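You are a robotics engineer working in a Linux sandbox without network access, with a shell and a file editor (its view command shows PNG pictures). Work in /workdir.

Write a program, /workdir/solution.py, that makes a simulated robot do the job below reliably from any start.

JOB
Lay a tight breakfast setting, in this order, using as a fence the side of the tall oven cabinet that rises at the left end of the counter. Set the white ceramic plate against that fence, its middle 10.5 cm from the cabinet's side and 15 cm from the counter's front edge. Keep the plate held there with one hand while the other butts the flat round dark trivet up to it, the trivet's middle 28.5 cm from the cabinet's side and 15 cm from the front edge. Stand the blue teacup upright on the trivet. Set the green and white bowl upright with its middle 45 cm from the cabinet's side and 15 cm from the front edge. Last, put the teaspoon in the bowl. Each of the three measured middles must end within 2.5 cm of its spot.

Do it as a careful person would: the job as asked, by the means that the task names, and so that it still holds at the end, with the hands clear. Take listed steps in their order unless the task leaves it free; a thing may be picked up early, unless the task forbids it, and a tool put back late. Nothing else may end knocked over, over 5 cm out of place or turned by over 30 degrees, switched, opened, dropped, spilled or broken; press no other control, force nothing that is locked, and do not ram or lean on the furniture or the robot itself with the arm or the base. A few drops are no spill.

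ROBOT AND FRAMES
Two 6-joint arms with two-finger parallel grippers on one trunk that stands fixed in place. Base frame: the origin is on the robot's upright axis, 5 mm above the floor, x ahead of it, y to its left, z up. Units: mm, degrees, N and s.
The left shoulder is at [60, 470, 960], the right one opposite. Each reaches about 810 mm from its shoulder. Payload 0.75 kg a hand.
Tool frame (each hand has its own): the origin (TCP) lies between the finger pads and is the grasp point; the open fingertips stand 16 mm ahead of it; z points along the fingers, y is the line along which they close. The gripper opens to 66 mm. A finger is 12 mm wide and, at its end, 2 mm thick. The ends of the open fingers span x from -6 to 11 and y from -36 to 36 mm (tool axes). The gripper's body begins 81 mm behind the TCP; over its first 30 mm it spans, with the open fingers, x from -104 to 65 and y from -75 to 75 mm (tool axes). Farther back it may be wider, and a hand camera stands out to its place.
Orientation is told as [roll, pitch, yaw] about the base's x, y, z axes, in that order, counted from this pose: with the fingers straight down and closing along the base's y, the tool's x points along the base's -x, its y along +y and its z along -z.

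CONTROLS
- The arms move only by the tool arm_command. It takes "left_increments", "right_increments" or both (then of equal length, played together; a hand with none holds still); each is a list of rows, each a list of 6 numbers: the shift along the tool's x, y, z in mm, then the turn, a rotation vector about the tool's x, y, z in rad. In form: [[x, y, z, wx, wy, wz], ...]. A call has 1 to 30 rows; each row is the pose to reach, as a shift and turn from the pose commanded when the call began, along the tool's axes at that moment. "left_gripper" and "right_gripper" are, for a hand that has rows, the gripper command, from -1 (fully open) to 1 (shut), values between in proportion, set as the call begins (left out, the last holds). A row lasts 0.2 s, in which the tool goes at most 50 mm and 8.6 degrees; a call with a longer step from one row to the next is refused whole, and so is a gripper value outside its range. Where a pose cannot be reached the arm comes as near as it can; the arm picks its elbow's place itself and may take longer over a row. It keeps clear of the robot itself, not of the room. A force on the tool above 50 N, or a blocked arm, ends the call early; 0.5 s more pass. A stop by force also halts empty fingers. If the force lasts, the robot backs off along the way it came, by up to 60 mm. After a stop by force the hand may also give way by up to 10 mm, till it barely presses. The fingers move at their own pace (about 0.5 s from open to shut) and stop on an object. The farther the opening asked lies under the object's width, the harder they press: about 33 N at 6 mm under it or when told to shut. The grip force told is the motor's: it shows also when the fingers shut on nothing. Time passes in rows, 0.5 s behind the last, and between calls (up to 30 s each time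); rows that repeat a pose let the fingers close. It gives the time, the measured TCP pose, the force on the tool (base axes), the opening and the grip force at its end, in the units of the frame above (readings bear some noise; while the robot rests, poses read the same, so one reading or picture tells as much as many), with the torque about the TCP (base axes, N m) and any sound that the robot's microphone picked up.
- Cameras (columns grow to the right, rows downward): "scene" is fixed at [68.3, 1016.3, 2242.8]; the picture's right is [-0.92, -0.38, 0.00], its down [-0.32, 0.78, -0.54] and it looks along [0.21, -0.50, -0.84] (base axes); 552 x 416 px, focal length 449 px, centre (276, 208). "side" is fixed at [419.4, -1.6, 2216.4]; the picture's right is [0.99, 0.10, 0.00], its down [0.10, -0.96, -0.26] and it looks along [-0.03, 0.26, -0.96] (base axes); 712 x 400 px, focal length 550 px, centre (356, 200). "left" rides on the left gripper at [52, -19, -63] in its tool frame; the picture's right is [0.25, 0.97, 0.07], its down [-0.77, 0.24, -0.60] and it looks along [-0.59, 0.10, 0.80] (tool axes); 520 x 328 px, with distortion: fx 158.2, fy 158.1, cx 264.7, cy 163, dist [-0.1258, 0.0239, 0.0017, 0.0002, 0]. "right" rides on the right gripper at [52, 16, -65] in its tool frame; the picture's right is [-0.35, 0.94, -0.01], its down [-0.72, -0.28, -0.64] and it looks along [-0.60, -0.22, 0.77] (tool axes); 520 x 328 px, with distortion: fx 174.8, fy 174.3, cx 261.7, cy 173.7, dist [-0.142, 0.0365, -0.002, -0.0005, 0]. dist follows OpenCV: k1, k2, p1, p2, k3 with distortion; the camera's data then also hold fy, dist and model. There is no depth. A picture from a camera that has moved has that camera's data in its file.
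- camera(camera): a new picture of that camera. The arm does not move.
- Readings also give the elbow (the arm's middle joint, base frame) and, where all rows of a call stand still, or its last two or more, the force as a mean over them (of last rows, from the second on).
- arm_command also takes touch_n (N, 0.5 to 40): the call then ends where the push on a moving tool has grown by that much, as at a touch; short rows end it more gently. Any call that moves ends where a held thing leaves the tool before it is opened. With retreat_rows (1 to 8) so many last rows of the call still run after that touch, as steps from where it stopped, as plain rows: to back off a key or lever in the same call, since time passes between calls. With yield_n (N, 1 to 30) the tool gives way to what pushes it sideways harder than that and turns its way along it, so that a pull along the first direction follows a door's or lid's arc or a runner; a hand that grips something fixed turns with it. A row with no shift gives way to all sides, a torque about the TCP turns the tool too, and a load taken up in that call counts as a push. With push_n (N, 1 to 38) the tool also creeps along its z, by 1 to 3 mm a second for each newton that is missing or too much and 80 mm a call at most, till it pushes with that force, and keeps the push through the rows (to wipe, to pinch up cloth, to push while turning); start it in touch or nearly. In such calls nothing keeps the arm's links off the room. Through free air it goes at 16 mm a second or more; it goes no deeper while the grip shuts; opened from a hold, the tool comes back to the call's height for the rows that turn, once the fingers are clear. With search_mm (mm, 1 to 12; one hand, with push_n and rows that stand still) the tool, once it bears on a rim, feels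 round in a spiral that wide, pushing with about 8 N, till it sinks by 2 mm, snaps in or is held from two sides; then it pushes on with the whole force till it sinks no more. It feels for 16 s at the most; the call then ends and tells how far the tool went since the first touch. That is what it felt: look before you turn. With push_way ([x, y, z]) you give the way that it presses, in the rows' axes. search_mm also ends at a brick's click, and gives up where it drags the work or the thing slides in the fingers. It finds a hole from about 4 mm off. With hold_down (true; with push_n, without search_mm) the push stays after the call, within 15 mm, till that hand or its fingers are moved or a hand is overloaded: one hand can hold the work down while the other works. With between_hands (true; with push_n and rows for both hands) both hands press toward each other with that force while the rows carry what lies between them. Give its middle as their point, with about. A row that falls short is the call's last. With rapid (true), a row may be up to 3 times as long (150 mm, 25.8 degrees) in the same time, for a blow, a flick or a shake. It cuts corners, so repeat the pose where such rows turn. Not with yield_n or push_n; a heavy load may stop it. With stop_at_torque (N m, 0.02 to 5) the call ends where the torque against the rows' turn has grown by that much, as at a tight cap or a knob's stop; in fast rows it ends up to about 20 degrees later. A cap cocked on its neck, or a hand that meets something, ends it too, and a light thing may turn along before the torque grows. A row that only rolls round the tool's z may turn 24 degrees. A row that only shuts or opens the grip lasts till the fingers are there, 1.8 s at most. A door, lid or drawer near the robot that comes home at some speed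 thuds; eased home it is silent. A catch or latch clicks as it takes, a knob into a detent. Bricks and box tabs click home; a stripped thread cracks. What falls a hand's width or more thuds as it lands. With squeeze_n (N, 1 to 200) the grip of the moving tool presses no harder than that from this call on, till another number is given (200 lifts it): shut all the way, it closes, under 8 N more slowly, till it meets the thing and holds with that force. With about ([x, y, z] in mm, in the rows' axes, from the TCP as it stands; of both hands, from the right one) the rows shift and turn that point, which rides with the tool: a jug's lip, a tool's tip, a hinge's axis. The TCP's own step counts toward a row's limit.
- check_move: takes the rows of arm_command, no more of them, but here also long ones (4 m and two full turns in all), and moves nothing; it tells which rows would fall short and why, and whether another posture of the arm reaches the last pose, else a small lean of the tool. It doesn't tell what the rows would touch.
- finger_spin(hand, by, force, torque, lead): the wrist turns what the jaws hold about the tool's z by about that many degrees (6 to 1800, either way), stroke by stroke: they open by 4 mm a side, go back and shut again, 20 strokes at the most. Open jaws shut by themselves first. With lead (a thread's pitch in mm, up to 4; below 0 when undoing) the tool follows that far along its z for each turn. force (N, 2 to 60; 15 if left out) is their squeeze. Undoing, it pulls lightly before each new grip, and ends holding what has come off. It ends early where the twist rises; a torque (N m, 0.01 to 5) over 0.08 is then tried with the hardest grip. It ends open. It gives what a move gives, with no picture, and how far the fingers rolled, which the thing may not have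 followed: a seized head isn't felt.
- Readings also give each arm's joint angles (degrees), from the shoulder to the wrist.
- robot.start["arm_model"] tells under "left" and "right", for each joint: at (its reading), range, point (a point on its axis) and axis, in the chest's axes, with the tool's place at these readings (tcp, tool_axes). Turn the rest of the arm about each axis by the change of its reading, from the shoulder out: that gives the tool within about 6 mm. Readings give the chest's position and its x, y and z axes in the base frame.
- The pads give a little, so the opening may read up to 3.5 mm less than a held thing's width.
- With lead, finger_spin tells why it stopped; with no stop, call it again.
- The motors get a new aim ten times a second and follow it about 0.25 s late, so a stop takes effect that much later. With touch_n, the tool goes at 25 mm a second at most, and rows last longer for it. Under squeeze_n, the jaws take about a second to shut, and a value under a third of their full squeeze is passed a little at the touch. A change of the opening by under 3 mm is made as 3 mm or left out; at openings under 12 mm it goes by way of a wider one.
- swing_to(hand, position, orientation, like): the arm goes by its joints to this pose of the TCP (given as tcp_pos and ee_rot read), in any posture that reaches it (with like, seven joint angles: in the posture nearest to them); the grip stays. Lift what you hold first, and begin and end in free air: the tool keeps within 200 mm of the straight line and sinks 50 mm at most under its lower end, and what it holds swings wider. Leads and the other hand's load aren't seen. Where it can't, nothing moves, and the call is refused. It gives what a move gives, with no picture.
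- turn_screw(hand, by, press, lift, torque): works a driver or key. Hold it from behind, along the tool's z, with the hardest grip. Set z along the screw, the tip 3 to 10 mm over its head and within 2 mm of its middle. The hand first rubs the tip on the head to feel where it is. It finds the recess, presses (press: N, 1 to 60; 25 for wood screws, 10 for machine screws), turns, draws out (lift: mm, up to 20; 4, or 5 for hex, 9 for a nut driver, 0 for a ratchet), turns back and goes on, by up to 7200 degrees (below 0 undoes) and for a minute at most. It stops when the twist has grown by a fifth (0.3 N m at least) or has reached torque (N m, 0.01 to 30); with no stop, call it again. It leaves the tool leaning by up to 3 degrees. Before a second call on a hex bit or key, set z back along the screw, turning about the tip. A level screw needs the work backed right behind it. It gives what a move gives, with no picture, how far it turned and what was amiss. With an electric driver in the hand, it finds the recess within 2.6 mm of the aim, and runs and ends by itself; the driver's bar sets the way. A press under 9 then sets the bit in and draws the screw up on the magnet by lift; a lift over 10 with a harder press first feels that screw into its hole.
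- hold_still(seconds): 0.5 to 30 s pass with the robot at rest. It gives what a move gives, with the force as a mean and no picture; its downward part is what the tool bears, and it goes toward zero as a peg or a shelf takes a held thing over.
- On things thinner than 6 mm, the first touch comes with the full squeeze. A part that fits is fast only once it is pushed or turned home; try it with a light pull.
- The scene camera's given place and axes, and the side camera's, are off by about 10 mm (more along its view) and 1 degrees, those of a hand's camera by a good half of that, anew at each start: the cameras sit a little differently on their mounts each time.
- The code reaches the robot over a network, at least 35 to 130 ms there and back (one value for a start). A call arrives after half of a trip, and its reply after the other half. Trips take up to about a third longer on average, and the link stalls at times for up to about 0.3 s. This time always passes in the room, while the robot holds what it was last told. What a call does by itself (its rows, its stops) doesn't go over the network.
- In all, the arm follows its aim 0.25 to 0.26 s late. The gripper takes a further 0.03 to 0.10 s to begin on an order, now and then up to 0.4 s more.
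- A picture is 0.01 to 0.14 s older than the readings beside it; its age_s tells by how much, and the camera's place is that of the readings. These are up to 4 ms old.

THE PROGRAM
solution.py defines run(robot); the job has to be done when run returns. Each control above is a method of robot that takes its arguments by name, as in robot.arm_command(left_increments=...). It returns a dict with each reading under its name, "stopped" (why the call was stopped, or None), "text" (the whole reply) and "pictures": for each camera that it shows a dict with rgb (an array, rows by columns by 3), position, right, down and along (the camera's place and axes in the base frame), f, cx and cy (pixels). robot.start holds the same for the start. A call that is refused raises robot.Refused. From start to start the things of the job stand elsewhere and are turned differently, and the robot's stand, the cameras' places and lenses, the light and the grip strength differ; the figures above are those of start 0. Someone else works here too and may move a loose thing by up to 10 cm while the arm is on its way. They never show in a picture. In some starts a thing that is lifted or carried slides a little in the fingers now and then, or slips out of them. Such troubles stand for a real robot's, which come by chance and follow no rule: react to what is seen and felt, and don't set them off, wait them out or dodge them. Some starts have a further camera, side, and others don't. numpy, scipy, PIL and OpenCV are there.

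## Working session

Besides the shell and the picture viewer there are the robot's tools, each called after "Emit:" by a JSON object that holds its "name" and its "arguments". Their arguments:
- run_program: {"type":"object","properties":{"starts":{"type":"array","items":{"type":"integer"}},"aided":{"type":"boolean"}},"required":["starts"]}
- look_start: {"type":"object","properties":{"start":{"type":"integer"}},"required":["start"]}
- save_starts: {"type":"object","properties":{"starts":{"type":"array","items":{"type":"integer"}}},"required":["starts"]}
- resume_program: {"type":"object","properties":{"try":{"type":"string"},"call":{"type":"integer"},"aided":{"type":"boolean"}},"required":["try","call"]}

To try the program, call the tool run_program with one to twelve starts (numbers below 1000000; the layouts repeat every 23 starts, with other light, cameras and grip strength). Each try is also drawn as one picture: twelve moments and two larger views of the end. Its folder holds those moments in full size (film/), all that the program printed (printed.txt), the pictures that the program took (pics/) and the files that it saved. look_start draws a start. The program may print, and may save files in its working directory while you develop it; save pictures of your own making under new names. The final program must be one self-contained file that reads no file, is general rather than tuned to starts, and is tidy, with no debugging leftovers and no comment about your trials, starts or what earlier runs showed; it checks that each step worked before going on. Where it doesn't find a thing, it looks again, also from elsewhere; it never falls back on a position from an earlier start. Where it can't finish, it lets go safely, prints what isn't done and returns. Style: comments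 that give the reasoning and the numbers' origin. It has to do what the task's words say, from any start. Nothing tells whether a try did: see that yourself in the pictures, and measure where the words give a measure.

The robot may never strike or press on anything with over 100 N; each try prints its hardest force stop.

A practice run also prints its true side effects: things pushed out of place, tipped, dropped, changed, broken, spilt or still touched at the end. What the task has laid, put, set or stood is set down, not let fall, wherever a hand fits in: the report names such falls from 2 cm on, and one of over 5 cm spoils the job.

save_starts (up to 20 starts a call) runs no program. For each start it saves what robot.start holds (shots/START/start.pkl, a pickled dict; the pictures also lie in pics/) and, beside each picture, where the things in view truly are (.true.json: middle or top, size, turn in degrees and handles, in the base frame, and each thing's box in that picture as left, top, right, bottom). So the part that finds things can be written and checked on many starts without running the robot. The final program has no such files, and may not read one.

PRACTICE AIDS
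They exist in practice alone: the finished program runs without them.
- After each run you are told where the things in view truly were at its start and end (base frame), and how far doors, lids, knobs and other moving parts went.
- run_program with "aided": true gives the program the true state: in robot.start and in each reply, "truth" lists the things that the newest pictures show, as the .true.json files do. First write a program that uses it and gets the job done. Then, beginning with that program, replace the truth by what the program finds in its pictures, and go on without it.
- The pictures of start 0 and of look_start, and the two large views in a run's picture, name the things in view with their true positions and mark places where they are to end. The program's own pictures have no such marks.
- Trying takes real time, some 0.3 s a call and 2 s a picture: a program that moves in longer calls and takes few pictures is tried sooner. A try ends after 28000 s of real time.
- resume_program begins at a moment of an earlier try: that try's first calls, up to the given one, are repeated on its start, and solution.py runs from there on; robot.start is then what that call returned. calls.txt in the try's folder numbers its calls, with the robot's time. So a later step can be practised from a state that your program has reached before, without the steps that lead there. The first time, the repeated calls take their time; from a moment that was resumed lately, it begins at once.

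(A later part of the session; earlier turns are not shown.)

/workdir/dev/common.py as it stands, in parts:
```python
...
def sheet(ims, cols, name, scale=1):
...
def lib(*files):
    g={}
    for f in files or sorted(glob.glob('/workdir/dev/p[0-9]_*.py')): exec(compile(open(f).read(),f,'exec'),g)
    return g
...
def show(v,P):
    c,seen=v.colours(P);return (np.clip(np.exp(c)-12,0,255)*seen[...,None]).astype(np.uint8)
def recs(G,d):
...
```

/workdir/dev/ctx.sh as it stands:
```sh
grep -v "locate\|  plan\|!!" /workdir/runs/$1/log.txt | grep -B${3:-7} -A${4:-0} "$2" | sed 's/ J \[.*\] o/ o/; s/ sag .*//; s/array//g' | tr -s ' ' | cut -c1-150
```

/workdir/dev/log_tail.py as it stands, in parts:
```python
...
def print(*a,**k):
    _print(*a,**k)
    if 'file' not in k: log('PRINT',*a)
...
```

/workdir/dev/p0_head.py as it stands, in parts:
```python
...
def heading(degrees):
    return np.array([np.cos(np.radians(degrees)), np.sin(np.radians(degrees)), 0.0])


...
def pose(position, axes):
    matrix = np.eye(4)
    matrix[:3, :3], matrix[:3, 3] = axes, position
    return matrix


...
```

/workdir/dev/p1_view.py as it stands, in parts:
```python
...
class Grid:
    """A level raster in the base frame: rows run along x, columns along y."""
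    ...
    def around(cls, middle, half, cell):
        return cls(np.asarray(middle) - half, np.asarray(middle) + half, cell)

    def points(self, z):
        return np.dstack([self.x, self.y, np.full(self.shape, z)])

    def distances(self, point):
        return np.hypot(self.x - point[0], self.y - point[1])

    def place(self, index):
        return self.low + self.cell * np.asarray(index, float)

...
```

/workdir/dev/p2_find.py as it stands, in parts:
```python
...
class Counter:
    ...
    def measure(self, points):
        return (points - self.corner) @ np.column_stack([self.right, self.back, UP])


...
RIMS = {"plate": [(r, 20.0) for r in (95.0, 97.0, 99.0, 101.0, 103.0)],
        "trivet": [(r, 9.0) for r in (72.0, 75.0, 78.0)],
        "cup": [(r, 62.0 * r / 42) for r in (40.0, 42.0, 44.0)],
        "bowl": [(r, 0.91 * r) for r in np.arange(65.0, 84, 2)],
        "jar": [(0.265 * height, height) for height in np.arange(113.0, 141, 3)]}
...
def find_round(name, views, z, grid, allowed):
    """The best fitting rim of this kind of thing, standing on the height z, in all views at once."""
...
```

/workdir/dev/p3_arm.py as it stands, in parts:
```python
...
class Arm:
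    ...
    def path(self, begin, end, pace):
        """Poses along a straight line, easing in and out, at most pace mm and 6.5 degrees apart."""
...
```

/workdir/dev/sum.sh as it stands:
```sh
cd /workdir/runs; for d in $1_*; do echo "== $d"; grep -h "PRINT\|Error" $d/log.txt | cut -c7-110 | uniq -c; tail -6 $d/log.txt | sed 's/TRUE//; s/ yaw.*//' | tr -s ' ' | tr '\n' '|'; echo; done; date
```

Emit:
{"name": "run_program", "arguments": {"starts": [15,0,5,14,11,20,21,22], "aided": true}}

```text
start 15: the program ran to its end; ended at 452 s after 243 calls; force stops 0; side effects: none; picture: runs/034_start15/film.png
truly, at the start (base frame, mm): side plate middle [488.0, 36.0, 915.0], turned -86.0 degrees; back counter top [590.0, 3.0, 905.0], turned -86.0 degrees; round trivet middle [451.0, -154.0, 910.0], turned -86.0 degrees; teacup middle [665.0, -52.0, 936.0], turned 71.0 degrees; cereal bowl middle [441.0, -348.0, 939.0], turned 81.0 degrees; teaspoon middle [681.0, -201.0, 912.0], turned 140.0 degrees; oven temperature dial middle [300.0, 448.0, 933.0], turned to 0.0 degrees (shut 0.0, open 280.0); microwave timer dial middle [301.0, 512.0, 1306.0], turned to 0.0 degrees (shut 0.0, open 300.0); microwave door middle [303.0, 810.0, 1299.0], turned to 0.0 degrees (shut 0.0, open 95.0); oven light button middle [264.0, 1054.0, 919.0], slid to -0.0 (shut 0.0, open 2.0); lid middle [688.0, -368.0, 1016.0], turned -62.0 degrees
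truly, at the end (base frame, mm): side plate middle [477.0, 240.0, 915.0], turned -86.0 degrees; back counter top [590.0, 3.0, 905.0], turned -86.0 degrees; round trivet middle [486.0, 71.0, 910.0], turned -92.0 degrees; teacup middle [485.0, 82.0, 946.0], turned 82.0 degrees; cereal bowl middle [495.0, -111.0, 939.0], turned 80.0 degrees; teaspoon middle [497.0, -137.0, 951.0], turned 109.0 degrees; oven temperature dial middle [300.0, 448.0, 933.0], turned to 0.0 degrees (shut 0.0, open 280.0); microwave timer dial middle [301.0, 512.0, 1306.0], turned to 0.0 degrees (shut 0.0, open 300.0)
truly, parts that move: oven temperature dial turns from 0 (shut) to 280 (open) degrees: 0 at the start, 0 to 0 on the way, 0 at the end; microwave timer dial turns from 0 (shut) to 300 (open) degrees: 0 at the start, 0 to 0 on the way, 0 at the end; microwave door turns from 0 (shut) to 95 (open) degrees: 0 at the start, 0 to 0 on the way, 0 at the end; oven light button slides from 0 (shut) to 2 (open) mm: -0 at the start, -0 to -0 on the way, -0 at the end; second back drawer slides from 0 (shut) to 380 (open) mm: 0 at the start, 0 to 0 on the way, 0 at the end; first back drawer slides from 0 (shut) to 380 (open) mm: 63.9 at the start, 63.9 to 63.9 on the way, 63.9 at the end; microwave start button slides from 0 (shut) to 2 (open) mm: -0 at the start, -0 to -0 on the way, -0 at the end
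The setting is laid.

start 0: the program ran to its end; ended at 384 s after 233 calls; force stops 0; side effects: none; picture: runs/034_start0/film.png
truly, at the start (base frame, mm): side plate middle [413.0, 532.0, 935.0], turned -84.0 degrees; back counter top [519.0, 502.0, 925.0], turned -84.0 degrees; round trivet middle [382.0, 337.0, 930.0], turned -84.0 degrees; teacup middle [571.0, 361.0, 957.0], turned 78.0 degrees; cereal bowl middle [404.0, 121.0, 958.0], turned 117.0 degrees; teaspoon middle [616.0, 255.0, 932.0], turned 39.0 degrees; tissue box middle [457.0, -118.0, 985.0], turned -86.0 degrees
truly, at the end (base frame, mm): side plate middle [394.0, 734.0, 935.0], turned -91.0 degrees; back counter top [519.0, 502.0, 925.0], turned -84.0 degrees; round trivet middle [415.0, 554.0, 930.0], turned -96.0 degrees; teacup middle [420.0, 561.0, 967.0], turned 77.0 degrees; cereal bowl middle [404.0, 121.0, 958.0], turned 117.0 degrees; teaspoon middle [616.0, 255.0, 932.0], turned 39.0 degrees; tissue box middle [457.0, -118.0, 985.0], turned -86.0 degrees
truly, parts that move: second back drawer slides from 0 (shut) to 387 (open) mm: 76.9 at the start, 76.9 to 76.9 on the way, 76.9 at the end; first back drawer slides from 0 (shut) to 387 (open) mm: 27.3 at the start, 27.3 to 27.3 on the way, 27.3 at the end; oven temperature dial turns from 0 (shut) to 280 (open) degrees: 0 at the start, 0 to 0 on the way, 0 at the end
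Setback: the plate is nowhere to be seen.
Setback: the bowl is no longer seen where it was.
Setback: the bowl is no longer seen where it was.
Setback: the bowl is no longer seen where it was.
Setback: the bowl is no longer seen where it was.
Giving up: the bowl is no longer seen where it was.
Not done: holding the plate while the trivet was butted up to it: only the hand that held the plate can reach there; putting the bowl in its place; putting the spoon in its place.

start 5: the program ran to its end; ended at 433 s after 248 calls; force stops 0; side effects: none; picture: runs/034_start5/film.png
truly, at the start (base frame, mm): side plate middle [418.0, 558.0, 934.0], turned -85.0 degrees; back counter top [523.0, 527.0, 924.0], turned -85.0 degrees; round trivet middle [385.0, 359.0, 928.0], turned -85.0 degrees; teacup middle [662.0, 473.0, 955.0], turned 115.0 degrees; cereal bowl middle [445.0, 95.0, 959.0], turned -11.0 degrees; teaspoon middle [581.0, 244.0, 931.0], turned -13.0 degrees
truly, at the end (base frame, mm): side plate middle [398.0, 762.0, 934.0], turned -89.0 degrees; back counter top [523.0, 527.0, 924.0], turned -85.0 degrees; round trivet middle [416.0, 587.0, 928.0], turned -84.0 degrees; teacup middle [423.0, 591.0, 965.0], turned 106.0 degrees; cereal bowl middle [424.0, 408.0, 959.0], turned -14.0 degrees; teaspoon middle [397.0, 413.0, 972.0], turned -16.0 degrees; tissue box middle [502.0, -69.0, 1000.0], turned -90.0 degrees
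truly, parts that move: second back drawer slides from 0 (shut) to 386 (open) mm: 66.6 at the start, 66.6 to 66.6 on the way, 66.6 at the end; first back drawer slides from 0 (shut) to 386 (open) mm: 0 at the start, 0 to 0 on the way, 0 at the end; oven temperature dial turns from 0 (shut) to 280 (open) degrees: 0 at the start, 0 to 0 on the way, 0 at the end; microwave start button slides from 0 (shut) to 2 (open) mm: -0 at the start, -0 to -0 on the way, -0 at the end; microwave stop button slides from 0 (shut) to 2 (open) mm: -0 at the start, -0 to -0 on the way, -0 at the end; microwave timer dial turns from 0 (shut) to 300 (open) degrees: 0 at the start, 0 to 0 on the way, 0 at the end
Setback: the plate is nowhere to be seen.
Not done: holding the plate while the trivet was butted up to it: only the hand that held the plate can reach there.

start 14: the program ran to its end; ended at 464 s after 276 calls; force stops 0; side effects: none; picture: runs/034_start14/film.png
truly, at the start (base frame, mm): side plate middle [466.0, 417.0, 911.0], turned -89.0 degrees; back counter top [565.0, 380.0, 901.0], turned -89.0 degrees; round trivet middle [421.0, 232.0, 906.0], turned -89.0 degrees; teacup middle [603.0, 242.0, 931.0], turned 70.0 degrees; cereal bowl middle [443.0, 41.0, 934.0], turned -153.0 degrees; teaspoon middle [637.0, 107.0, 908.0], turned 146.0 degrees
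truly, at the end (base frame, mm): side plate middle [464.0, 618.0, 911.0], turned -87.0 degrees; back counter top [565.0, 380.0, 901.0], turned -89.0 degrees; round trivet middle [471.0, 441.0, 906.0], turned -94.0 degrees; teacup middle [478.0, 447.0, 941.0], turned 65.0 degrees; cereal bowl middle [473.0, 268.0, 934.0], turned -153.0 degrees; teaspoon middle [496.0, 260.0, 946.0], turned 164.0 degrees; tissue box middle [475.0, -162.0, 979.0], turned -67.0 degrees
truly, parts that move: second back drawer slides from 0 (shut) to 373 (open) mm: 0 at the start, 0 to 0 on the way, 0 at the end; first back drawer slides from 0 (shut) to 373 (open) mm: 0 at the start, 0 to 0 on the way, 0 at the end; oven temperature dial turns from 0 (shut) to 280 (open) degrees: 0 at the start, 0 to 0 on the way, 0 at the end
Not done: holding the plate while the trivet was butted up to it: only the hand that held the plate can reach there.

start 11: the program ran to its end; ended at 421 s after 247 calls; force stops 0; side effects: none; picture: runs/034_start11/film.png
truly, at the start (base frame, mm): side plate middle [471.0, 124.0, 922.0], turned -89.0 degrees; back counter top [572.0, 86.0, 912.0], turned -89.0 degrees; round trivet middle [424.0, -64.0, 917.0], turned -89.0 degrees; teacup middle [658.0, 88.0, 943.0], turned -139.0 degrees; cereal bowl middle [459.0, -251.0, 948.0], turned 178.0 degrees; teaspoon middle [622.0, -191.0, 920.0], turned 116.0 degrees; tissue box middle [479.0, -474.0, 989.0], turned -79.0 degrees; lid middle [720.0, -259.0, 1038.0], turned -42.0 degrees
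truly, at the end (base frame, mm): side plate middle [471.0, 322.0, 922.0], turned -90.0 degrees; back counter top [572.0, 86.0, 912.0], turned -89.0 degrees; round trivet middle [473.0, 138.0, 917.0], turned -94.0 degrees; teacup middle [464.0, 122.0, 953.0], turned -138.0 degrees; cereal bowl middle [481.0, -29.0, 948.0], turned 180.0 degrees; teaspoon middle [503.0, -45.0, 961.0], turned 149.0 degrees; oven temperature dial middle [306.0, 546.0, 940.0], turned to 0.0 degrees (shut 0.0, open 280.0); microwave timer dial middle [310.0, 609.0, 1313.0], turned to 0.0 degrees (shut 0.0, open 300.0); tissue box middle [479.0, -474.0, 989.0], turned -79.0 degrees
truly, parts that move: oven temperature dial turns from 0 (shut) to 280 (open) degrees: 0 at the start, 0 to 0 on the way, 0 at the end; microwave timer dial turns from 0 (shut) to 300 (open) degrees: 0 at the start, 0 to 0 on the way, 0 at the end; second back drawer slides from 0 (shut) to 380 (open) mm: 46.7 at the start, 46.7 to 46.7 on the way, 46.7 at the end; first back drawer slides from 0 (shut) to 380 (open) mm: 0 at the start, 0 to 0 on the way, 0 at the end; microwave start button slides from 0 (shut) to 2 (open) mm: -0 at the start, -0 to -0 on the way, -0 at the end
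Setback: the plate is no longer seen where it was.
The setting is laid.

start 20: the program ran to its end; ended at 508 s after 323 calls; force stops 0; side effects: teacup tipped; picture: runs/034_start20/film.png
truly, at the start (base frame, mm): side plate middle [522.0, 89.0, 920.0], turned -95.0 degrees; back counter top [618.0, 40.0, 910.0], turned -95.0 degrees; round trivet middle [456.0, -94.0, 914.0], turned -95.0 degrees; teacup middle [623.0, -82.0, 941.0], turned -108.0 degrees; cereal bowl middle [393.0, -348.0, 942.0], turned -1.0 degrees; teaspoon middle [624.0, -254.0, 916.0], turned 80.0 degrees; microwave start button middle [418.0, 557.0, 1236.0], slid to -0.0 (shut 0.0, open 2.0); oven temperature dial middle [401.0, 525.0, 938.0], turned to 0.0 degrees (shut 0.0, open 280.0); tissue box middle [445.0, -517.0, 988.0], turned -85.0 degrees
truly, at the end (base frame, mm): side plate middle [550.0, 291.0, 920.0], turned -94.0 degrees; back counter top [618.0, 40.0, 910.0], turned -95.0 degrees; round trivet middle [515.0, 146.0, 914.0], turned -107.0 degrees; teacup middle [533.0, 102.0, 948.0], turned -69.0 degrees; cereal bowl middle [393.0, -348.0, 942.0], turned -1.0 degrees; teaspoon middle [624.0, -254.0, 916.0], turned 80.0 degrees; oven temperature dial middle [401.0, 525.0, 938.0], turned to 0.0 degrees (shut 0.0, open 280.0); tissue box middle [445.0, -517.0, 988.0], turned -85.0 degrees
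truly, parts that move: microwave start button slides from 0 (shut) to 2 (open) mm: -0 at the start, -0 to -0 on the way, -0 at the end; oven temperature dial turns from 0 (shut) to 280 (open) degrees: 0 at the start, 0 to 0 on the way, 0 at the end; second back drawer slides from 0 (shut) to 380 (open) mm: 40.9 at the start, 40.9 to 40.9 on the way, 40.9 at the end; first back drawer slides from 0 (shut) to 380 (open) mm: 0 at the start, 0 to 0 on the way, 0 at the end; microwave timer dial turns from 0 (shut) to 300 (open) degrees: 0 at the start, 0 to 0 on the way, 0 at the end
Setback: the plate is no longer seen where it was.
Setback: the plate is no longer seen where it was.
Setback: the fingers have missed the plate.
Setback: the right arm was stopped in row 8 (right hand): the held thing left the tool.
Setback: the fingers have missed the cup.
Setback: the fingers have missed the cup.
Setback: the cup is no longer seen where it was.
Setback: the fingers have missed the cup.
Setback: the fingers have missed the cup.
Setback: the cup is no longer seen where it was.
Giving up: the fingers have missed the cup.
Not done: putting the cup in its place; putting the bowl in its place; putting the spoon in its place.

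start 21: the program ran to its end; ended at 549 s after 338 calls; force stops 0; side effects: none; picture: runs/034_start21/film.png
truly, at the start (base frame, mm): side plate middle [489.0, 98.0, 928.0], turned -90.0 degrees; back counter top [589.0, 58.0, 918.0], turned -90.0 degrees; round trivet middle [438.0, -89.0, 922.0], turned -90.0 degrees; teacup middle [658.0, -35.0, 949.0], turned 2.0 degrees; cereal bowl middle [408.0, -328.0, 952.0], turned 10.0 degrees; teaspoon middle [575.0, -223.0, 925.0], turned 81.0 degrees; microwave stop button middle [349.0, 617.0, 1244.0], slid to -0.0 (shut 0.0, open 2.0); microwave start button middle [349.0, 557.0, 1244.0], slid to -0.0 (shut 0.0, open 2.0); microwave timer dial middle [340.0, 587.0, 1319.0], turned to 0.0 degrees (shut 0.0, open 300.0); microwave door middle [365.0, 884.0, 1312.0], turned to 0.0 degrees (shut 0.0, open 95.0); tissue box middle [496.0, -501.0, 994.0], turned -33.0 degrees
truly, at the end (base frame, mm): side plate middle [492.0, 299.0, 928.0], turned -92.0 degrees; back counter top [589.0, 58.0, 918.0], turned -90.0 degrees; round trivet middle [492.0, 118.0, 922.0], turned -94.0 degrees; teacup middle [508.0, 120.0, 959.0], turned 8.0 degrees; cereal bowl middle [487.0, -47.0, 952.0], turned 12.0 degrees; teaspoon middle [512.0, -59.0, 965.0], turned 156.0 degrees; microwave start button middle [349.0, 557.0, 1244.0], slid to -0.0 (shut 0.0, open 2.0); oven temperature dial middle [334.0, 524.0, 946.0], turned to 0.0 degrees (shut 0.0, open 280.0); microwave timer dial middle [340.0, 587.0, 1319.0], turned to 0.0 degrees (shut 0.0, open 300.0); microwave stop button middle [349.0, 617.0, 1244.0], slid to -0.0 (shut 0.0, open 2.0); tissue box middle [496.0, -501.0, 994.0], turned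 -33.0 degrees
truly, parts that move: microwave stop button slides from 0 (shut) to 2 (open) mm: -0 at the start, -0 to -0 on the way, -0 at the end; microwave start button slides from 0 (shut) to 2 (open) mm: -0 at the start, -0 to -0 on the way, -0 at the end; microwave timer dial turns from 0 (shut) to 300 (open) degrees: 0 at the start, 0 to 0 on the way, 0 at the end; microwave door turns from 0 (shut) to 95 (open) degrees: 0 at the start, 0 to 0 on the way, 0 at the end; oven temperature dial turns from 0 (shut) to 280 (open) degrees: 0 at the start, 0 to 0 on the way, 0 at the end; second back drawer slides from 0 (shut) to 380 (open) mm: 0 at the start, 0 to 0 on the way, 0 at the end; first back drawer slides from 0 (shut) to 380 (open) mm: 31.1 at the start, 31.1 to 31.1 on the way, 31.1 at the end
The setting is laid.

start 22: the program ran to its end; ended at 401 s after 248 calls; force stops 0; side effects: none; picture: runs/034_start22/film.png
truly, at the start (base frame, mm): side plate middle [478.0, 55.0, 908.0], turned -91.0 degrees; back counter top [576.0, 15.0, 898.0], turned -91.0 degrees; round trivet middle [426.0, -130.0, 903.0], turned -91.0 degrees; teacup middle [643.0, -65.0, 929.0], turned 92.0 degrees; cereal bowl middle [404.0, -343.0, 934.0], turned -106.0 degrees; teaspoon middle [652.0, -244.0, 906.0], turned -93.0 degrees; microwave start button middle [342.0, 507.0, 1219.0], slid to -0.0 (shut 0.0, open 1.0); microwave timer dial middle [334.0, 537.0, 1292.0], turned to 0.0 degrees (shut 0.0, open 300.0); microwave door middle [360.0, 829.0, 1285.0], turned to -0.0 degrees (shut 0.0, open 95.0); lid middle [679.0, -379.0, 1014.0], turned -81.0 degrees
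truly, at the end (base frame, mm): side plate middle [484.0, 257.0, 908.0], turned -91.0 degrees; back counter top [576.0, 15.0, 898.0], turned -91.0 degrees; round trivet middle [483.0, 78.0, 903.0], turned -98.0 degrees; teacup middle [488.0, 89.0, 939.0], turned 94.0 degrees; cereal bowl middle [483.0, -99.0, 934.0], turned -106.0 degrees; teaspoon middle [488.0, -73.0, 947.0], turned -109.0 degrees; microwave start button middle [342.0, 507.0, 1219.0], slid to -0.0 (shut 0.0, open 1.0); microwave timer dial middle [334.0, 537.0, 1292.0], turned to 0.0 degrees (shut 0.0, open 300.0)
truly, parts that move: microwave start button slides from 0 (shut) to 1 (open) mm: -0 at the start, -0 to -0 on the way, -0 at the end; microwave timer dial turns from 0 (shut) to 300 (open) degrees: 0 at the start, 0 to 0 on the way, 0 at the end; microwave door turns from 0 (shut) to 95 (open) degrees: -0 at the start, -0 to -0 on the way, -0 at the end; oven temperature dial turns from 0 (shut) to 280 (open) degrees: 0 at the start, 0 to 0 on the way, 0 at the end; second back drawer slides from 0 (shut) to 374 (open) mm: 0 at the start, 0 to 0 on the way, 0 at the end; first back drawer slides from 0 (shut) to 374 (open) mm: 33.2 at the start, 33.2 to 33.2 on the way, 33.2 at the end
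The setting is laid.
```

```bash
cd /workdir; sh dev/sum.sh 034 | grep -v "^ "; sh dev/ctx.sh 034_start20 "PRINT Setback: the right arm" 22 8
```

```text
== 034_start0
72.631466444|plate [102. 155.] z[ 0. 21.] tilt 0|trivet [284. 157.] z[-1. 11.] tilt 0|cup [290. 158.] z[10. 74.] tilt 0|bowl [713. 100.] z[ 0. 65.] tilt 0|spoon [602. 325.] z[ 0. 14.] tilt 0|
== 034_start11
54.704803419|plate [102. 153.] z[ 0. 20.] tilt 0|trivet [286. 152.] z[-1. 11.] tilt 0|cup [294. 152.] z[10. 72.] tilt 0|bowl [453. 157.] z[ 0. 72.] tilt 0|spoon [470. 179.] z[ 1. 97.] tilt 34|
== 034_start14
67.840485532|plate [ 95. 149.] z[ 0. 20.] tilt 0|trivet [272. 153.] z[-1. 10.] tilt 0|cup [277. 154.] z[10. 71.] tilt 0|bowl [445. 152.] z[ 0. 65.] tilt 0|spoon [453. 175.] z[ 0. 89.] tilt 34|
== 034_start15
56.903526244|plate [ 96. 154.] z[ 0. 20.] tilt 0|trivet [265. 151.] z[-1. 11.] tilt 0|cup [267. 148.] z[10. 72.] tilt 0|bowl [447. 147.] z[ 0. 67.] tilt 0|spoon [473. 147.] z[ 1. 91.] tilt 35|
== 034_start20
78.847098037|plate [ 96. 160.] z[ 0. 20.] tilt 0|trivet [243. 138.] z[-2. 10.] tilt 0|cup [273. 156.] z[-37. 113.] tilt 58|bowl [746. 60.] z[ 0. 65.] tilt 0|spoon [632. 282.] z[ 0. 13.] tilt 0|
== 034_start21
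68.29585817|plate [ 99. 153.] z[ 0. 20.] tilt 0|trivet [280. 153.] z[-2. 10.] tilt 0|cup [280. 156.] z[10. 72.] tilt 0|bowl [445. 148.] z[ 0. 68.] tilt 0|spoon [457. 173.] z[ 1. 92.] tilt 34|
== 034_start22
58.264677411|plate [ 94. 150.] z[ 0. 20.] tilt 0|trivet [273. 152.] z[-1. 11.] tilt 0|cup [275. 158.] z[10. 71.] tilt 0|bowl [450. 155.] z[ 0. 72.] tilt 0|spoon [424. 159.] z[ 1. 97.] tilt 34|
== 034_start5
59.585442799|plate [101. 150.] z[ 0. 20.] tilt 0|trivet [277. 153.] z[-2. 10.] tilt 0|cup [286. 163.] z[10. 73.] tilt 0|bowl [456. 145.] z[ 0. 70.] tilt 0|spoon [448. 119.] z[ 2. 94.] tilt 33|
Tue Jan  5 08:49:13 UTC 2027
 #151 mv r [367. 137. 48.] miss [ 1. -0.2 -0.2 0.3 -0.2 -0. ] o 0.0
 #152 mv r [374. 119. 70.] miss [-0.6 1.9 -0.3 -0. 0.1 0.1] o 0.0
 #153 mv r [388. 76. 123.] miss [-0.5 0.8 0. -0.1 -0. 0. ] o 0.0
 #154 grip r (66.0,) {} 66.1 [389. 74. 123.] 
 find trivet OK 1.15 r72.0 [279. 156. 0.] TRUE [277. 156.] z[-2. 10.] tilt 0 yaw -96.0
 find plate OK 1.06 r99.0 [ 94. 160. 0.] TRUE [ 96. 160.] z[ 0. 20.] tilt 0 yaw -94.0
 #158 mv r [389. 73. 165.] miss [ 0.7 0.4 0.4 0.1 -0.4 -0. ] o 66.1
 #159 mv r [454. 184. 165.] miss [-0. -0.6 -1.4 -0.2 0.2 0.1] o 66.1
 #160 mv r [454. 184. 100.] miss [ 0.3 1.1 1.1 -0. 0.3 -0. ] o 66.1
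 find cup OK 0.82 r42.0 [445. 268. 0.] -105 TRUE [448. 268.] z[ 0. 62.] tilt 0 yaw -108.0
 #164 grip r (32,) {} 31.9 [452. 183. 98.] 
 #165 mv r [434. 218. 78.] miss [-1.2 0.7 -0.7 0.2 0.1 0.2] o 31.9
 find cup OK 0.69 r42.0 [445. 271. 0.] -105 TRUE [448. 268.] z[ 0. 62.] tilt 0 yaw -108.0
 #169 mv r [423. 237. 66.] miss [ 0.7 0.5 -0.3 0. 0.2 0.2] o 31.9
 #170 mv r [413. 254. 56.] miss [-1.2 2. 1.1 0.1 0. 0.2] o 31.9
 #171 grip r (0,) {'squeeze': 32} 8.7 [411. 253. 57.] 
 #172 mv r [417. 249. 88.] miss [-0.6 1.1 -5.1 0. 0.4 0.2] o 1.9
 #173 mv r [417. 249. 88.] miss [-0.1 1.1 -1.8 0. 0.4 0. ] o 1.9
 #174 mv r [296. 103. 88.] miss [-0.8 -0.3 0.8 -0.3 0.1 -0. ] o 1.9
 find trivet NO 0.32 r75.0 [242. 136. 0.] TRUE [243. 138.] z[-2. 10.] tilt 0 yaw -107.0 HELD TRUE [308. 140.] z[ 3. 79.] tilt 7 yaw -69.0
 #178 mv r [260. 125. 81.] miss [-1.1 -0.4 3.4 -0.2 0.1 0.2] o 1.9
 #179 mv r [260. 125. 71.] miss [-4.7 4.5 10.2 1. -0.5 0.5] o 1.9
PRINT Setback: the right arm was stopped in row 8 (right hand): the held thing left the tool.
 #181 mv r [264. 127. 54.] miss [-0.5 0.4 -1.8 0.1 0. 0.2] o 0.0
 #182 grip r (32,) {} 31.9 [264. 127. 52.] 
 #183 mv r [264. 127. 72.] miss [-0.2 0.2 7.9 0.5 -0.7 0. ] o 31.9
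 #184 mv r [286. 114. 95.] miss [-1.7 -0.9 6.8 0.3 -0.3 -0.1] o 31.9
 #185 mv r [340. 83. 137.] miss [-1. 0.5 2.4 0.3 -0.2 0.1] o 31.9
 #186 grip r (66.0,) {} 66.1 [341. 83. 139.] 
 find cup NO 0.23 r40.0 [281. 132. 0.] TRUE [273. 156.] z[-37. 113.] tilt 58 yaw -69.0
 #190 mv r [341. 85. 165.] miss [ 0.1 -0.7 0.9 0.4 -0.3 -0.2] o 66.1
```

```bash
cd /workdir; sh dev/ctx.sh 034_start20 "PRINT Setback: the fingers have missed the plate" 30 0;  echo; sh dev/ctx.sh 034_start0 "PRINT Setback: the bowl" 6 0 | head -24
```

```text
 #58 grip l (0,) {'squeeze': 32} 4.2 [348. 64. 24.] 
 #59 mv l [170. 61. 22.] miss [ 1. -0.9 6. 0.8 -0.6 -1.1] o 3.4
 #60 mv l [170. 61. 22.] miss [ 1.7 1.1 1.7 1.5 -0.3 -1.2] o 3.8
 find plate OK 0.53 r95.0 [128. 130. 0.] TRUE [112. 143.] z[-5. 30.] tilt 3 yaw -91.0
 #64 mv l [136. 83. 23.] miss [ -5. -12.2 4.2 0.1 -0.5 -2.3] o 3.0
 find plate OK 0.45 r95.0 [100. 165. 0.] TRUE [ 95. 160.] z[-4. 30.] tilt 4 yaw -92.0
 #68 grip l (26,) {} 26.2 [135. 84. 26.] 
 #69 mv l [146. 65. 47.] miss [ 0.9 0.1 -0.1 0.1 -0.3 0.2] o 26.2
 #70 mv l [171. 22. 95.] miss [ 0.9 0.3 2. 0.2 -0.4 -0.1] o 26.2
 #71 grip l (66.0,) {} 66.1 [171. 23. 97.] 
 #72 mv l [142. 8. 85.] miss [ 0.2 2. 1. 0.4 -0.1 0.1] o 66.1
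 find plate OK 0.79 r95.0 [ 98. 145. 0.] TRUE [ 96. 160.] z[ 0. 20.] tilt 0 yaw -94.0
 #76 grip l (26,) {} 25.8 [136. 7. 90.] 
 #77 mv l [131. 19. 53.] miss [-0.2 2. -1.4 0.7 -0. 0.2] o 25.8
 find plate OK 0.71 r99.0 [ 92. 161. 0.] TRUE [ 96. 160.] z[ 0. 20.] tilt 0 yaw -94.0
PRINT Setback: the plate is no longer seen where it was.
 #81 mv l [135. 0. 85.] miss [ 0.9 0.9 1.8 0.1 -0.2 0.1] o 25.8
 find plate OK 0.71 r95.0 [ 93. 140. 0.] TRUE [ 96. 160.] z[ 0. 20.] tilt 0 yaw -94.0
 #85 grip l (26,) {} 25.8 [134. 3. 80.] 
 #86 mv l [127. 14. 53.] miss [ 0.1 1.6 -1. 0.8 -0.1 0.2] o 25.8
 find plate OK 0.69 r99.0 [ 92. 160. 0.] TRUE [ 96. 160.] z[ 0. 20.] tilt 0 yaw -94.0
PRINT Setback: the plate is no longer seen where it was.
 #90 mv l [92. -6. 85.] miss [ 0.2 0.9 1.6 0.4 -0.1 0.3] o 25.8
 find plate OK 0.61 r95.0 [ 88. 135. 0.] TRUE [ 96. 160.] z[ 0. 20.] tilt 0 yaw -94.0
 #94 grip l (26,) {} 25.8 [90. -3. 88.] 
 #95 mv l [88. 5. 53.] miss [-0.1 2.3 -0.1 0.4 0. 0.3] o 25.8
 find plate OK 0.66 r95.0 [ 87. 133. 0.] TRUE [ 96. 160.] z[ 0. 20.] tilt 0 yaw -94.0
 #99 mv l [87. 19. 37.] miss [ 0.7 2.1 -0.1 0.5 -0.1 0.2] o 25.8
 #100 mv l [87. 35. 22.] miss [ 0.5 2.6 1.1 0.5 -0. 0.2] o 25.8
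 #101 grip l (0,) {'squeeze': 32} 0.0 [85. 36. 23.] 
PRINT Setback: the fingers have missed the plate.

 #183 mv l [712. 4. 142.] miss [ 0.6 0.1 1.4 0.5 -0.1 -0. ] o 66.0
 find bowl OK 0.53 r69.0 [697. 98. 0.] TRUE [713. 100.] z[ 0. 65.] tilt 0 yaw 117.0
 #187 grip l (36,) {} 36.0 [711. 5. 143.] 
 #188 mv l [713. 19. 100.] miss [-0.7 2.7 1.2 0.7 -0.3 0.1] o 36.0
 #189 mv l [713. 19. 100.] miss [ 1.3 2.5 0.3 0.4 -0.1 0.1] o 36.0
 find bowl NO 0.43 r67.0 [697. 102. 0.] TRUE [713. 100.] z[ 0. 65.] tilt 0 yaw 117.0
PRINT Setback: the bowl is no longer seen where it was.
 #193 mv l [713. 3. 142.] miss [-0.9 0.3 -0.5 0.4 -0.3 0.3] o 36.0
 find bowl OK 0.52 r69.0 [697. 97. 0.] TRUE [713. 100.] z[ 0. 65.] tilt 0 yaw 117.0
 #197 grip l (36,) {} 36.0 [712. 2. 142.] 
 #198 mv l [713. 19. 100.] miss [0.3 1.6 0.8 0.6 0. 0.1] o 36.0
 find bowl NO 0.45 r67.0 [697. 102. 0.] TRUE [713. 100.] z[ 0. 65.] tilt 0 yaw 117.0
PRINT Setback: the bowl is no longer seen where it was.
--
 find bowl OK 0.55 r69.0 [697. 98. 0.] TRUE [713. 100.] z[ 0. 65.] tilt 0 yaw 117.0
 #206 grip l (36,) {} 36.0 [710. 1. 139.] 
 #207 mv l [713. 19. 100.] miss [ 1.8 2.6 1.9 0.3 -0.2 0.2] o 36.0
 #208 mv l [713. 19. 100.] miss [ 1.3 2.5 -1.5 0.6 0. 0.3] o 36.0
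 #209 mv l [713. 19. 100.] miss [ 1.2 -0.3 2.2 0.2 -0.4 0.1] o 36.0
 find bowl NO 0.44 r67.0 [697. 102. 0.] TRUE [713. 100.] z[ 0. 65.] tilt 0 yaw 117.0
PRINT Setback: the bowl is no longer seen where it was.
 #213 mv l [713. 4. 142.] miss [-0.6 2.3 -1.6 0.1 -0.5 0.4] o 36.0
 find bowl OK 0.52 r69.0 [697. 97. 0.] TRUE [713. 100.] z[ 0. 65.] tilt 0 yaw 117.0
 #217 grip l (36,) {} 36.0 [711. 3. 141.] 
```

```bash
cd /workdir; grep -B3 "find plate" runs/034_start20/log.txt | grep "locate\|find plate" | cut -c1-75 | sed -n 3,30p; grep -B2 "find bowl" runs/034_start0/log.txt | grep "locate" | head -4; echo; grep -h "find \(trivet\|bowl\) NO.*HELD" runs/0{29,3?}_*/log.txt | cut -c1-90; grep -h "find \(trivet\|bowl\) OK.*HELD" runs/0{29,3?}_*/log.txt | wc -l
cd dev; cat > t67.py <<'E'
from common import *
G=lib();globals().update(G)
ims=[]
def row(r,h):
    g=Grid.around(r['found']['place'],150,1.0)
    for v in (r['views']+[None])[:3]:
        im=np.ascontiguousarray(show(v,g.points(r['z']+h))[::-1,::-1]) if v else np.zeros((10,10,3),np.uint8)
        for a in range(0,360,6): cv2.circle(im,tuple((150+r['found']['radius']*heading(a)[:2]).round().astype(int).tolist()),1,(255,0,0),-1)
        ims.append(im)
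    ims.append(cv2.resize(r['views'][0].rgb.astype(np.uint8),None,fx=.75,fy=.75))
R=[r for r in recs(G,'034_start20') if r['name']=='plate']
for k in (3,5,10): row(R[k],20)
R=[r for r in recs(G,'034_start0') if r['name']=='bowl']
for k in (2,): row(R[k],62)
sheet(ims,4,'/tmp/a.png')
E
python3 t67.py
```

```text
  locate left 174 [  4.5  11.  -10.1  -0.4   5.1   2.5]
  find plate OK 1.14 r99.0 [298. 150.   0.]  TRUE [300. 150.] z[ 0. 20.] ti
  locate left 121 [  6.7  10.8 -11.8   1.1   6.4   3.3]
  find plate OK 0.90 r99.0 [298. 150.   0.]  TRUE [300. 150.] z[ 0. 20.] ti
  locate left 0 [  6.7  10.8 -11.8   1.1   6.4   3.3]
  find plate OK 0.53 r95.0 [128. 130.   0.]  TRUE [112. 143.] z[-5. 30.] ti
  locate left 0 [  6.7  10.8 -11.8   1.1   6.4   3.3]
  find plate OK 0.45 r95.0 [100. 165.   0.]  TRUE [ 95. 160.] z[-4. 30.] ti
  locate left 65 [ 5.4 14.8 -8.  -1.4  5.9  4.5]
  find plate OK 0.79 r95.0 [ 98. 145.   0.]  TRUE [ 96. 160.] z[ 0. 20.] ti
  locate left 75 [ 5.  14.9 -2.1 -0.6  7.9  6.8]
  find plate OK 0.71 r99.0 [ 92. 161.   0.]  TRUE [ 96. 160.] z[ 0. 20.] ti
  locate left 81 [ 7.3 14.4 -9.1 -0.8  5.7  4.9]
  find plate OK 0.71 r95.0 [ 93. 140.   0.]  TRUE [ 96. 160.] z[ 0. 20.] ti
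  locate left 89 [ 5.8 14.9 -3.6 -1.1  7.4  6.4]
  find plate OK 0.69 r99.0 [ 92. 160.   0.]  TRUE [ 96. 160.] z[ 0. 20.] ti
  locate left 61 [ 9.2 15.1 -2.6 -2.   6.9  5.1]
  find plate OK 0.61 r95.0 [ 88. 135.   0.]  TRUE [ 96. 160.] z[ 0. 20.] ti
  locate left 132 [ 7.4 15.6 -4.9 -2.   4.4  5.1]
  find plate OK 0.66 r95.0 [ 87. 133.   0.]  TRUE [ 96. 160.] z[ 0. 20.] ti
  locate left 138 [ 4.7 12.4 -8.6 -2.1  4.1  3.6]
  find plate OK 0.67 r97.0 [ 96. 158.   0.]  TRUE [ 96. 160.] z[ 0. 20.] ti
  locate right 173 [ 1.1 -6.9 -0.9  1.6  1.8 -1.7]
  find plate OK 1.06 r99.0 [ 94. 160.   0.]  TRUE [ 96. 160.] z[ 0. 20.] ti
  locate left 0 [-7.3 -0.1 -5.8  3.9  1.7  0.3]
  locate left 0 [-7.3 -0.1 -5.8  3.9  1.7  0.3]
  locate left 0 [-7.3 -0.1 -5.8  3.9  1.7  0.3]
  locate left 0 [-7.3 -0.1 -5.8  3.9  1.7  0.3]

  find trivet NO 0.32 r75.0 [242. 136.   0.]  TRUE [243. 138.] z[-2. 10.] tilt 0 yaw -107.
  find trivet NO 0.34 r78.0 [275. 152.   0.]  TRUE [280. 153.] z[-2. 10.] tilt 0 yaw -94.0
53
```

View /tmp/a.png

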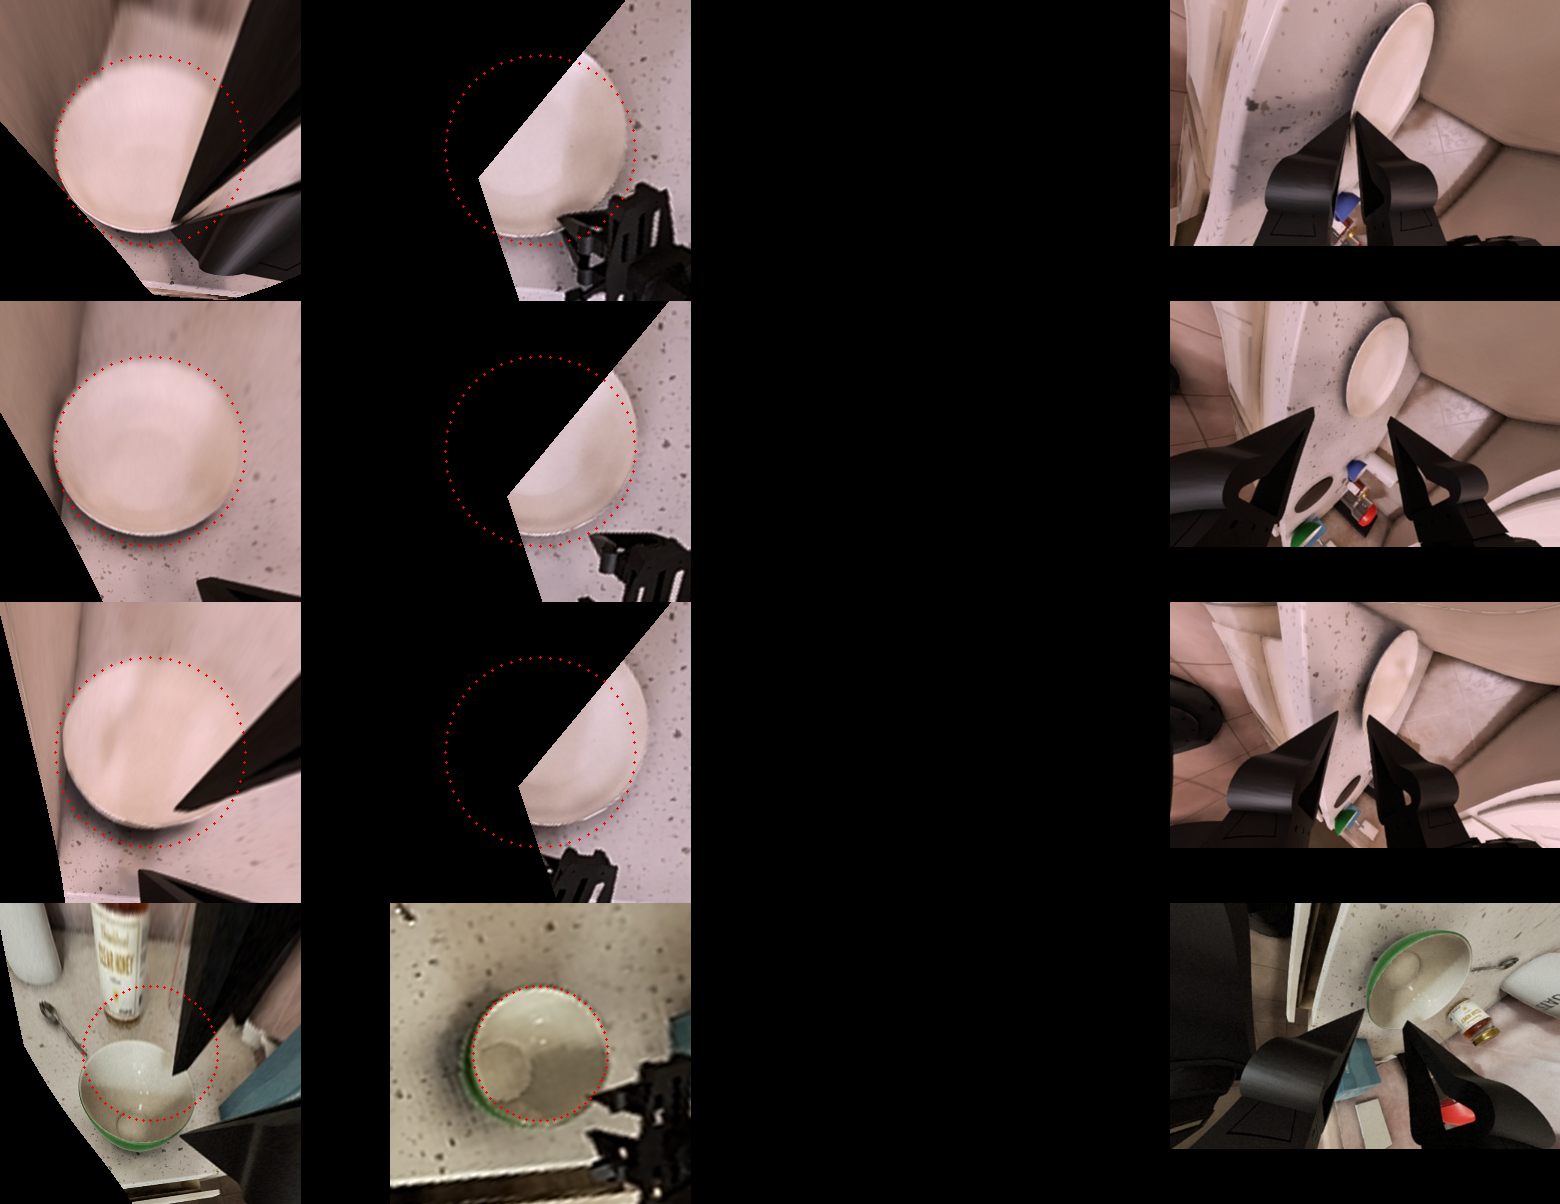

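```bash
cd /workdir/dev; cat > t72.py <<'E'
from common import *
import os
G=lib();globals().update(G)
e0=G['edges'];R0=list(RIMS['plate'])
def mk(lim):
    def e(view,grid,z):
        f,c,s=e0(view,grid,z)
        off=grid.points(z)-view.pose[:3,3];w=np.clip(-off[...,2]/np.linalg.norm(off,axis=-1)/lim,0,1)**2
        return f,c,(s*w).astype(np.float32)
    return e
rows=[];tags=[]
for d in sorted(glob.glob('/workdir/runs/03[134]_*')+glob.glob('/workdir/runs/029_*')):
    d=os.path.basename(d);R=[r for r in recs(G,d) if r['name']=='plate']
    tp=lambda r:np.array(r['truth']['side plate']['centre'])[:2]
    off=R[-1]['found']['place'][:2]-tp(R[-1]);rad=R[1]['found']['radius']
    for k,r in enumerate(R[:-1]):
        if r['near'] is None or k<3 or r['views'][0].name!='left' or r['views'][0].pose[2,3]-r['z']>150: continue
        C=r['counter']
        for v in r['views'][1:]:
            if C.measure(v.pose[:3,3])[0]<0: v.corner=C.corner
        c=r['near'];g=Grid.around(c,200,2.0);al=1.0*(g.distances(c)<90)*np.clip(2-g.distances(c)/40,1,1.5);row=[]
        for lim,fix in ((0.01,0),(0.01,1),(0.5,0),(0.5,1),(0.7,1)):
            G['edges']=mk(lim);RIMS['plate']=[(rad,20.)] if fix else R0
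            t=find_round('plate',r['views'],c[2],g,al);e=np.r_[t.place[:2]-tp(r)-off,0]
            row.append((e@C.right,e@C.back,t.score))
        e=np.r_[c[:2]-tp(r)-off,0];row.append((e@C.right,e@C.back,0))
        rows.append(row);tags.append((d,k,len(r['views']),r['truth']['side plate']['tilt']))
X=np.array(rows);pickle.dump((X,tags),open('/tmp/x.pkl','wb'))
np.set_printoptions(precision=2)
for j in range(3): print(np.percentile(np.abs(X[:,:,j]),[0,5,50,75,90,97,100],axis=0).T)
np.set_printoptions(precision=1)
for t,x in zip(tags,X):
    if np.hypot(*x[3,:2])>9 or x[3,2]<0.45: print(*t,x[[0,3,5]].ravel())
E
python3 t72.py
```

```text
[[  0.02   0.13   1.02   2.     5.54  15.25 753.72]
 [  0.02   0.15   1.18   2.06   7.36  15.32 753.72]
 [  0.02   0.09   1.07   1.82   2.88  11.77 744.65]
 [  0.02   0.08   0.78   1.79   3.29  13.82 753.66]
 [  0.01   0.07   0.95   2.12   5.91  16.78 753.7 ]
 [  0.02   0.19   2.15   4.69   9.08  25.07 754.58]]
[[  0.02   0.15   1.23   4.13  12.24  27.43  95.91]
 [  0.01   0.12   1.13   2.97  11.96  24.2   95.91]
 [  0.04   0.19   1.11   3.42   8.61  17.08  92.1 ]
 [  0.01   0.15   0.95   1.82   5.47  21.38  96.1 ]
 [  0.04   0.17   0.95   1.79  11.58  57.18 196.32]
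 [  0.02   0.1    2.08   4.1   15.01  96.8  179.4 ]]
[[0.18 0.31 0.76 0.88 0.96 1.04 1.06]
 [0.16 0.31 0.75 0.87 0.96 1.04 1.06]
 [0.21 0.33 0.86 0.97 1.04 1.08 1.14]
 [0.18 0.33 0.84 0.97 1.04 1.08 1.14]
 [0.18 0.31 0.81 0.95 1.02 1.07 1.11]
 [0.   0.   0.   0.   0.   0.   0.  ]]
033_start0 3 2 13 [-733.8  -79.4    0.2 -735.2  -77.4    0.3 -754.6  -81.2    0. ]
033_start0 4 2 0 [-753.7  -95.9    0.3 -753.7  -96.1    0.3 -728.7 -179.4    0. ]
034_start0 3 2 13 [-15.    0.3   0.2 -13.8  -4.1   0.3 -14.7   3.9   0. ]
034_start0 4 2 0 [-13.4 -12.2   0.3 -13.3 -12.2   0.3  12.2 -96.5   0. ]
034_start11 3 2 0 [  4.7 -12.3   0.3   4.6 -12.5   0.4  47.9 -48.8   0. ]
034_start11 8 2 0 [-1.1 -5.6  0.5 -2.  -1.3  0.4 -6.6 -3.2  0. ]
034_start20 11 2 0 [   1.   -36.     0.2    0.9  -35.7    0.2   -8.8 -124.2    0. ]
034_start21 3 2 0 [ 1.9 -7.2  0.7 -2.3 -0.6  0.4 -4.7  2.5  0. ]
034_start21 4 2 1 [  0.2 -13.9   0.6  14.4 -20.    0.4   2.3  -7.5   0. ]
034_start21 9 2 3 [ 0.  -2.6  0.3 -0.3 -5.7  0.3  1.3 -3.5  0. ]
034_start21 11 2 0 [ 2.6 -7.5  0.6  0.3 -0.4  0.4 -9.7  8.5  0. ]
034_start21 14 2 0 [ 9.6 15.1  0.5  0.6 -7.8  0.3  4.3 -1.5  0. ]
034_start21 15 2 1 [ 2.1  1.8  0.5  0.2 -0.5  0.4  2.3 15.5  0. ]
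034_start21 18 2 1 [ 0.2 -2.8  0.5 -3.6  0.2  0.4 -1.7  1.5  0. ]
034_start21 19 2 2 [ 1.5 -6.   0.5  0.2  2.   0.3  0.3 -3.5  0. ]
034_start5 3 2 6 [ 5.2  9.9  0.4  0.7 13.3  0.4 -7.6  0.3  0. ]
034_start5 4 2 0 [  11.6  -11.9    0.3   11.6  -11.9    0.3   21.  -100.1    0. ]
```

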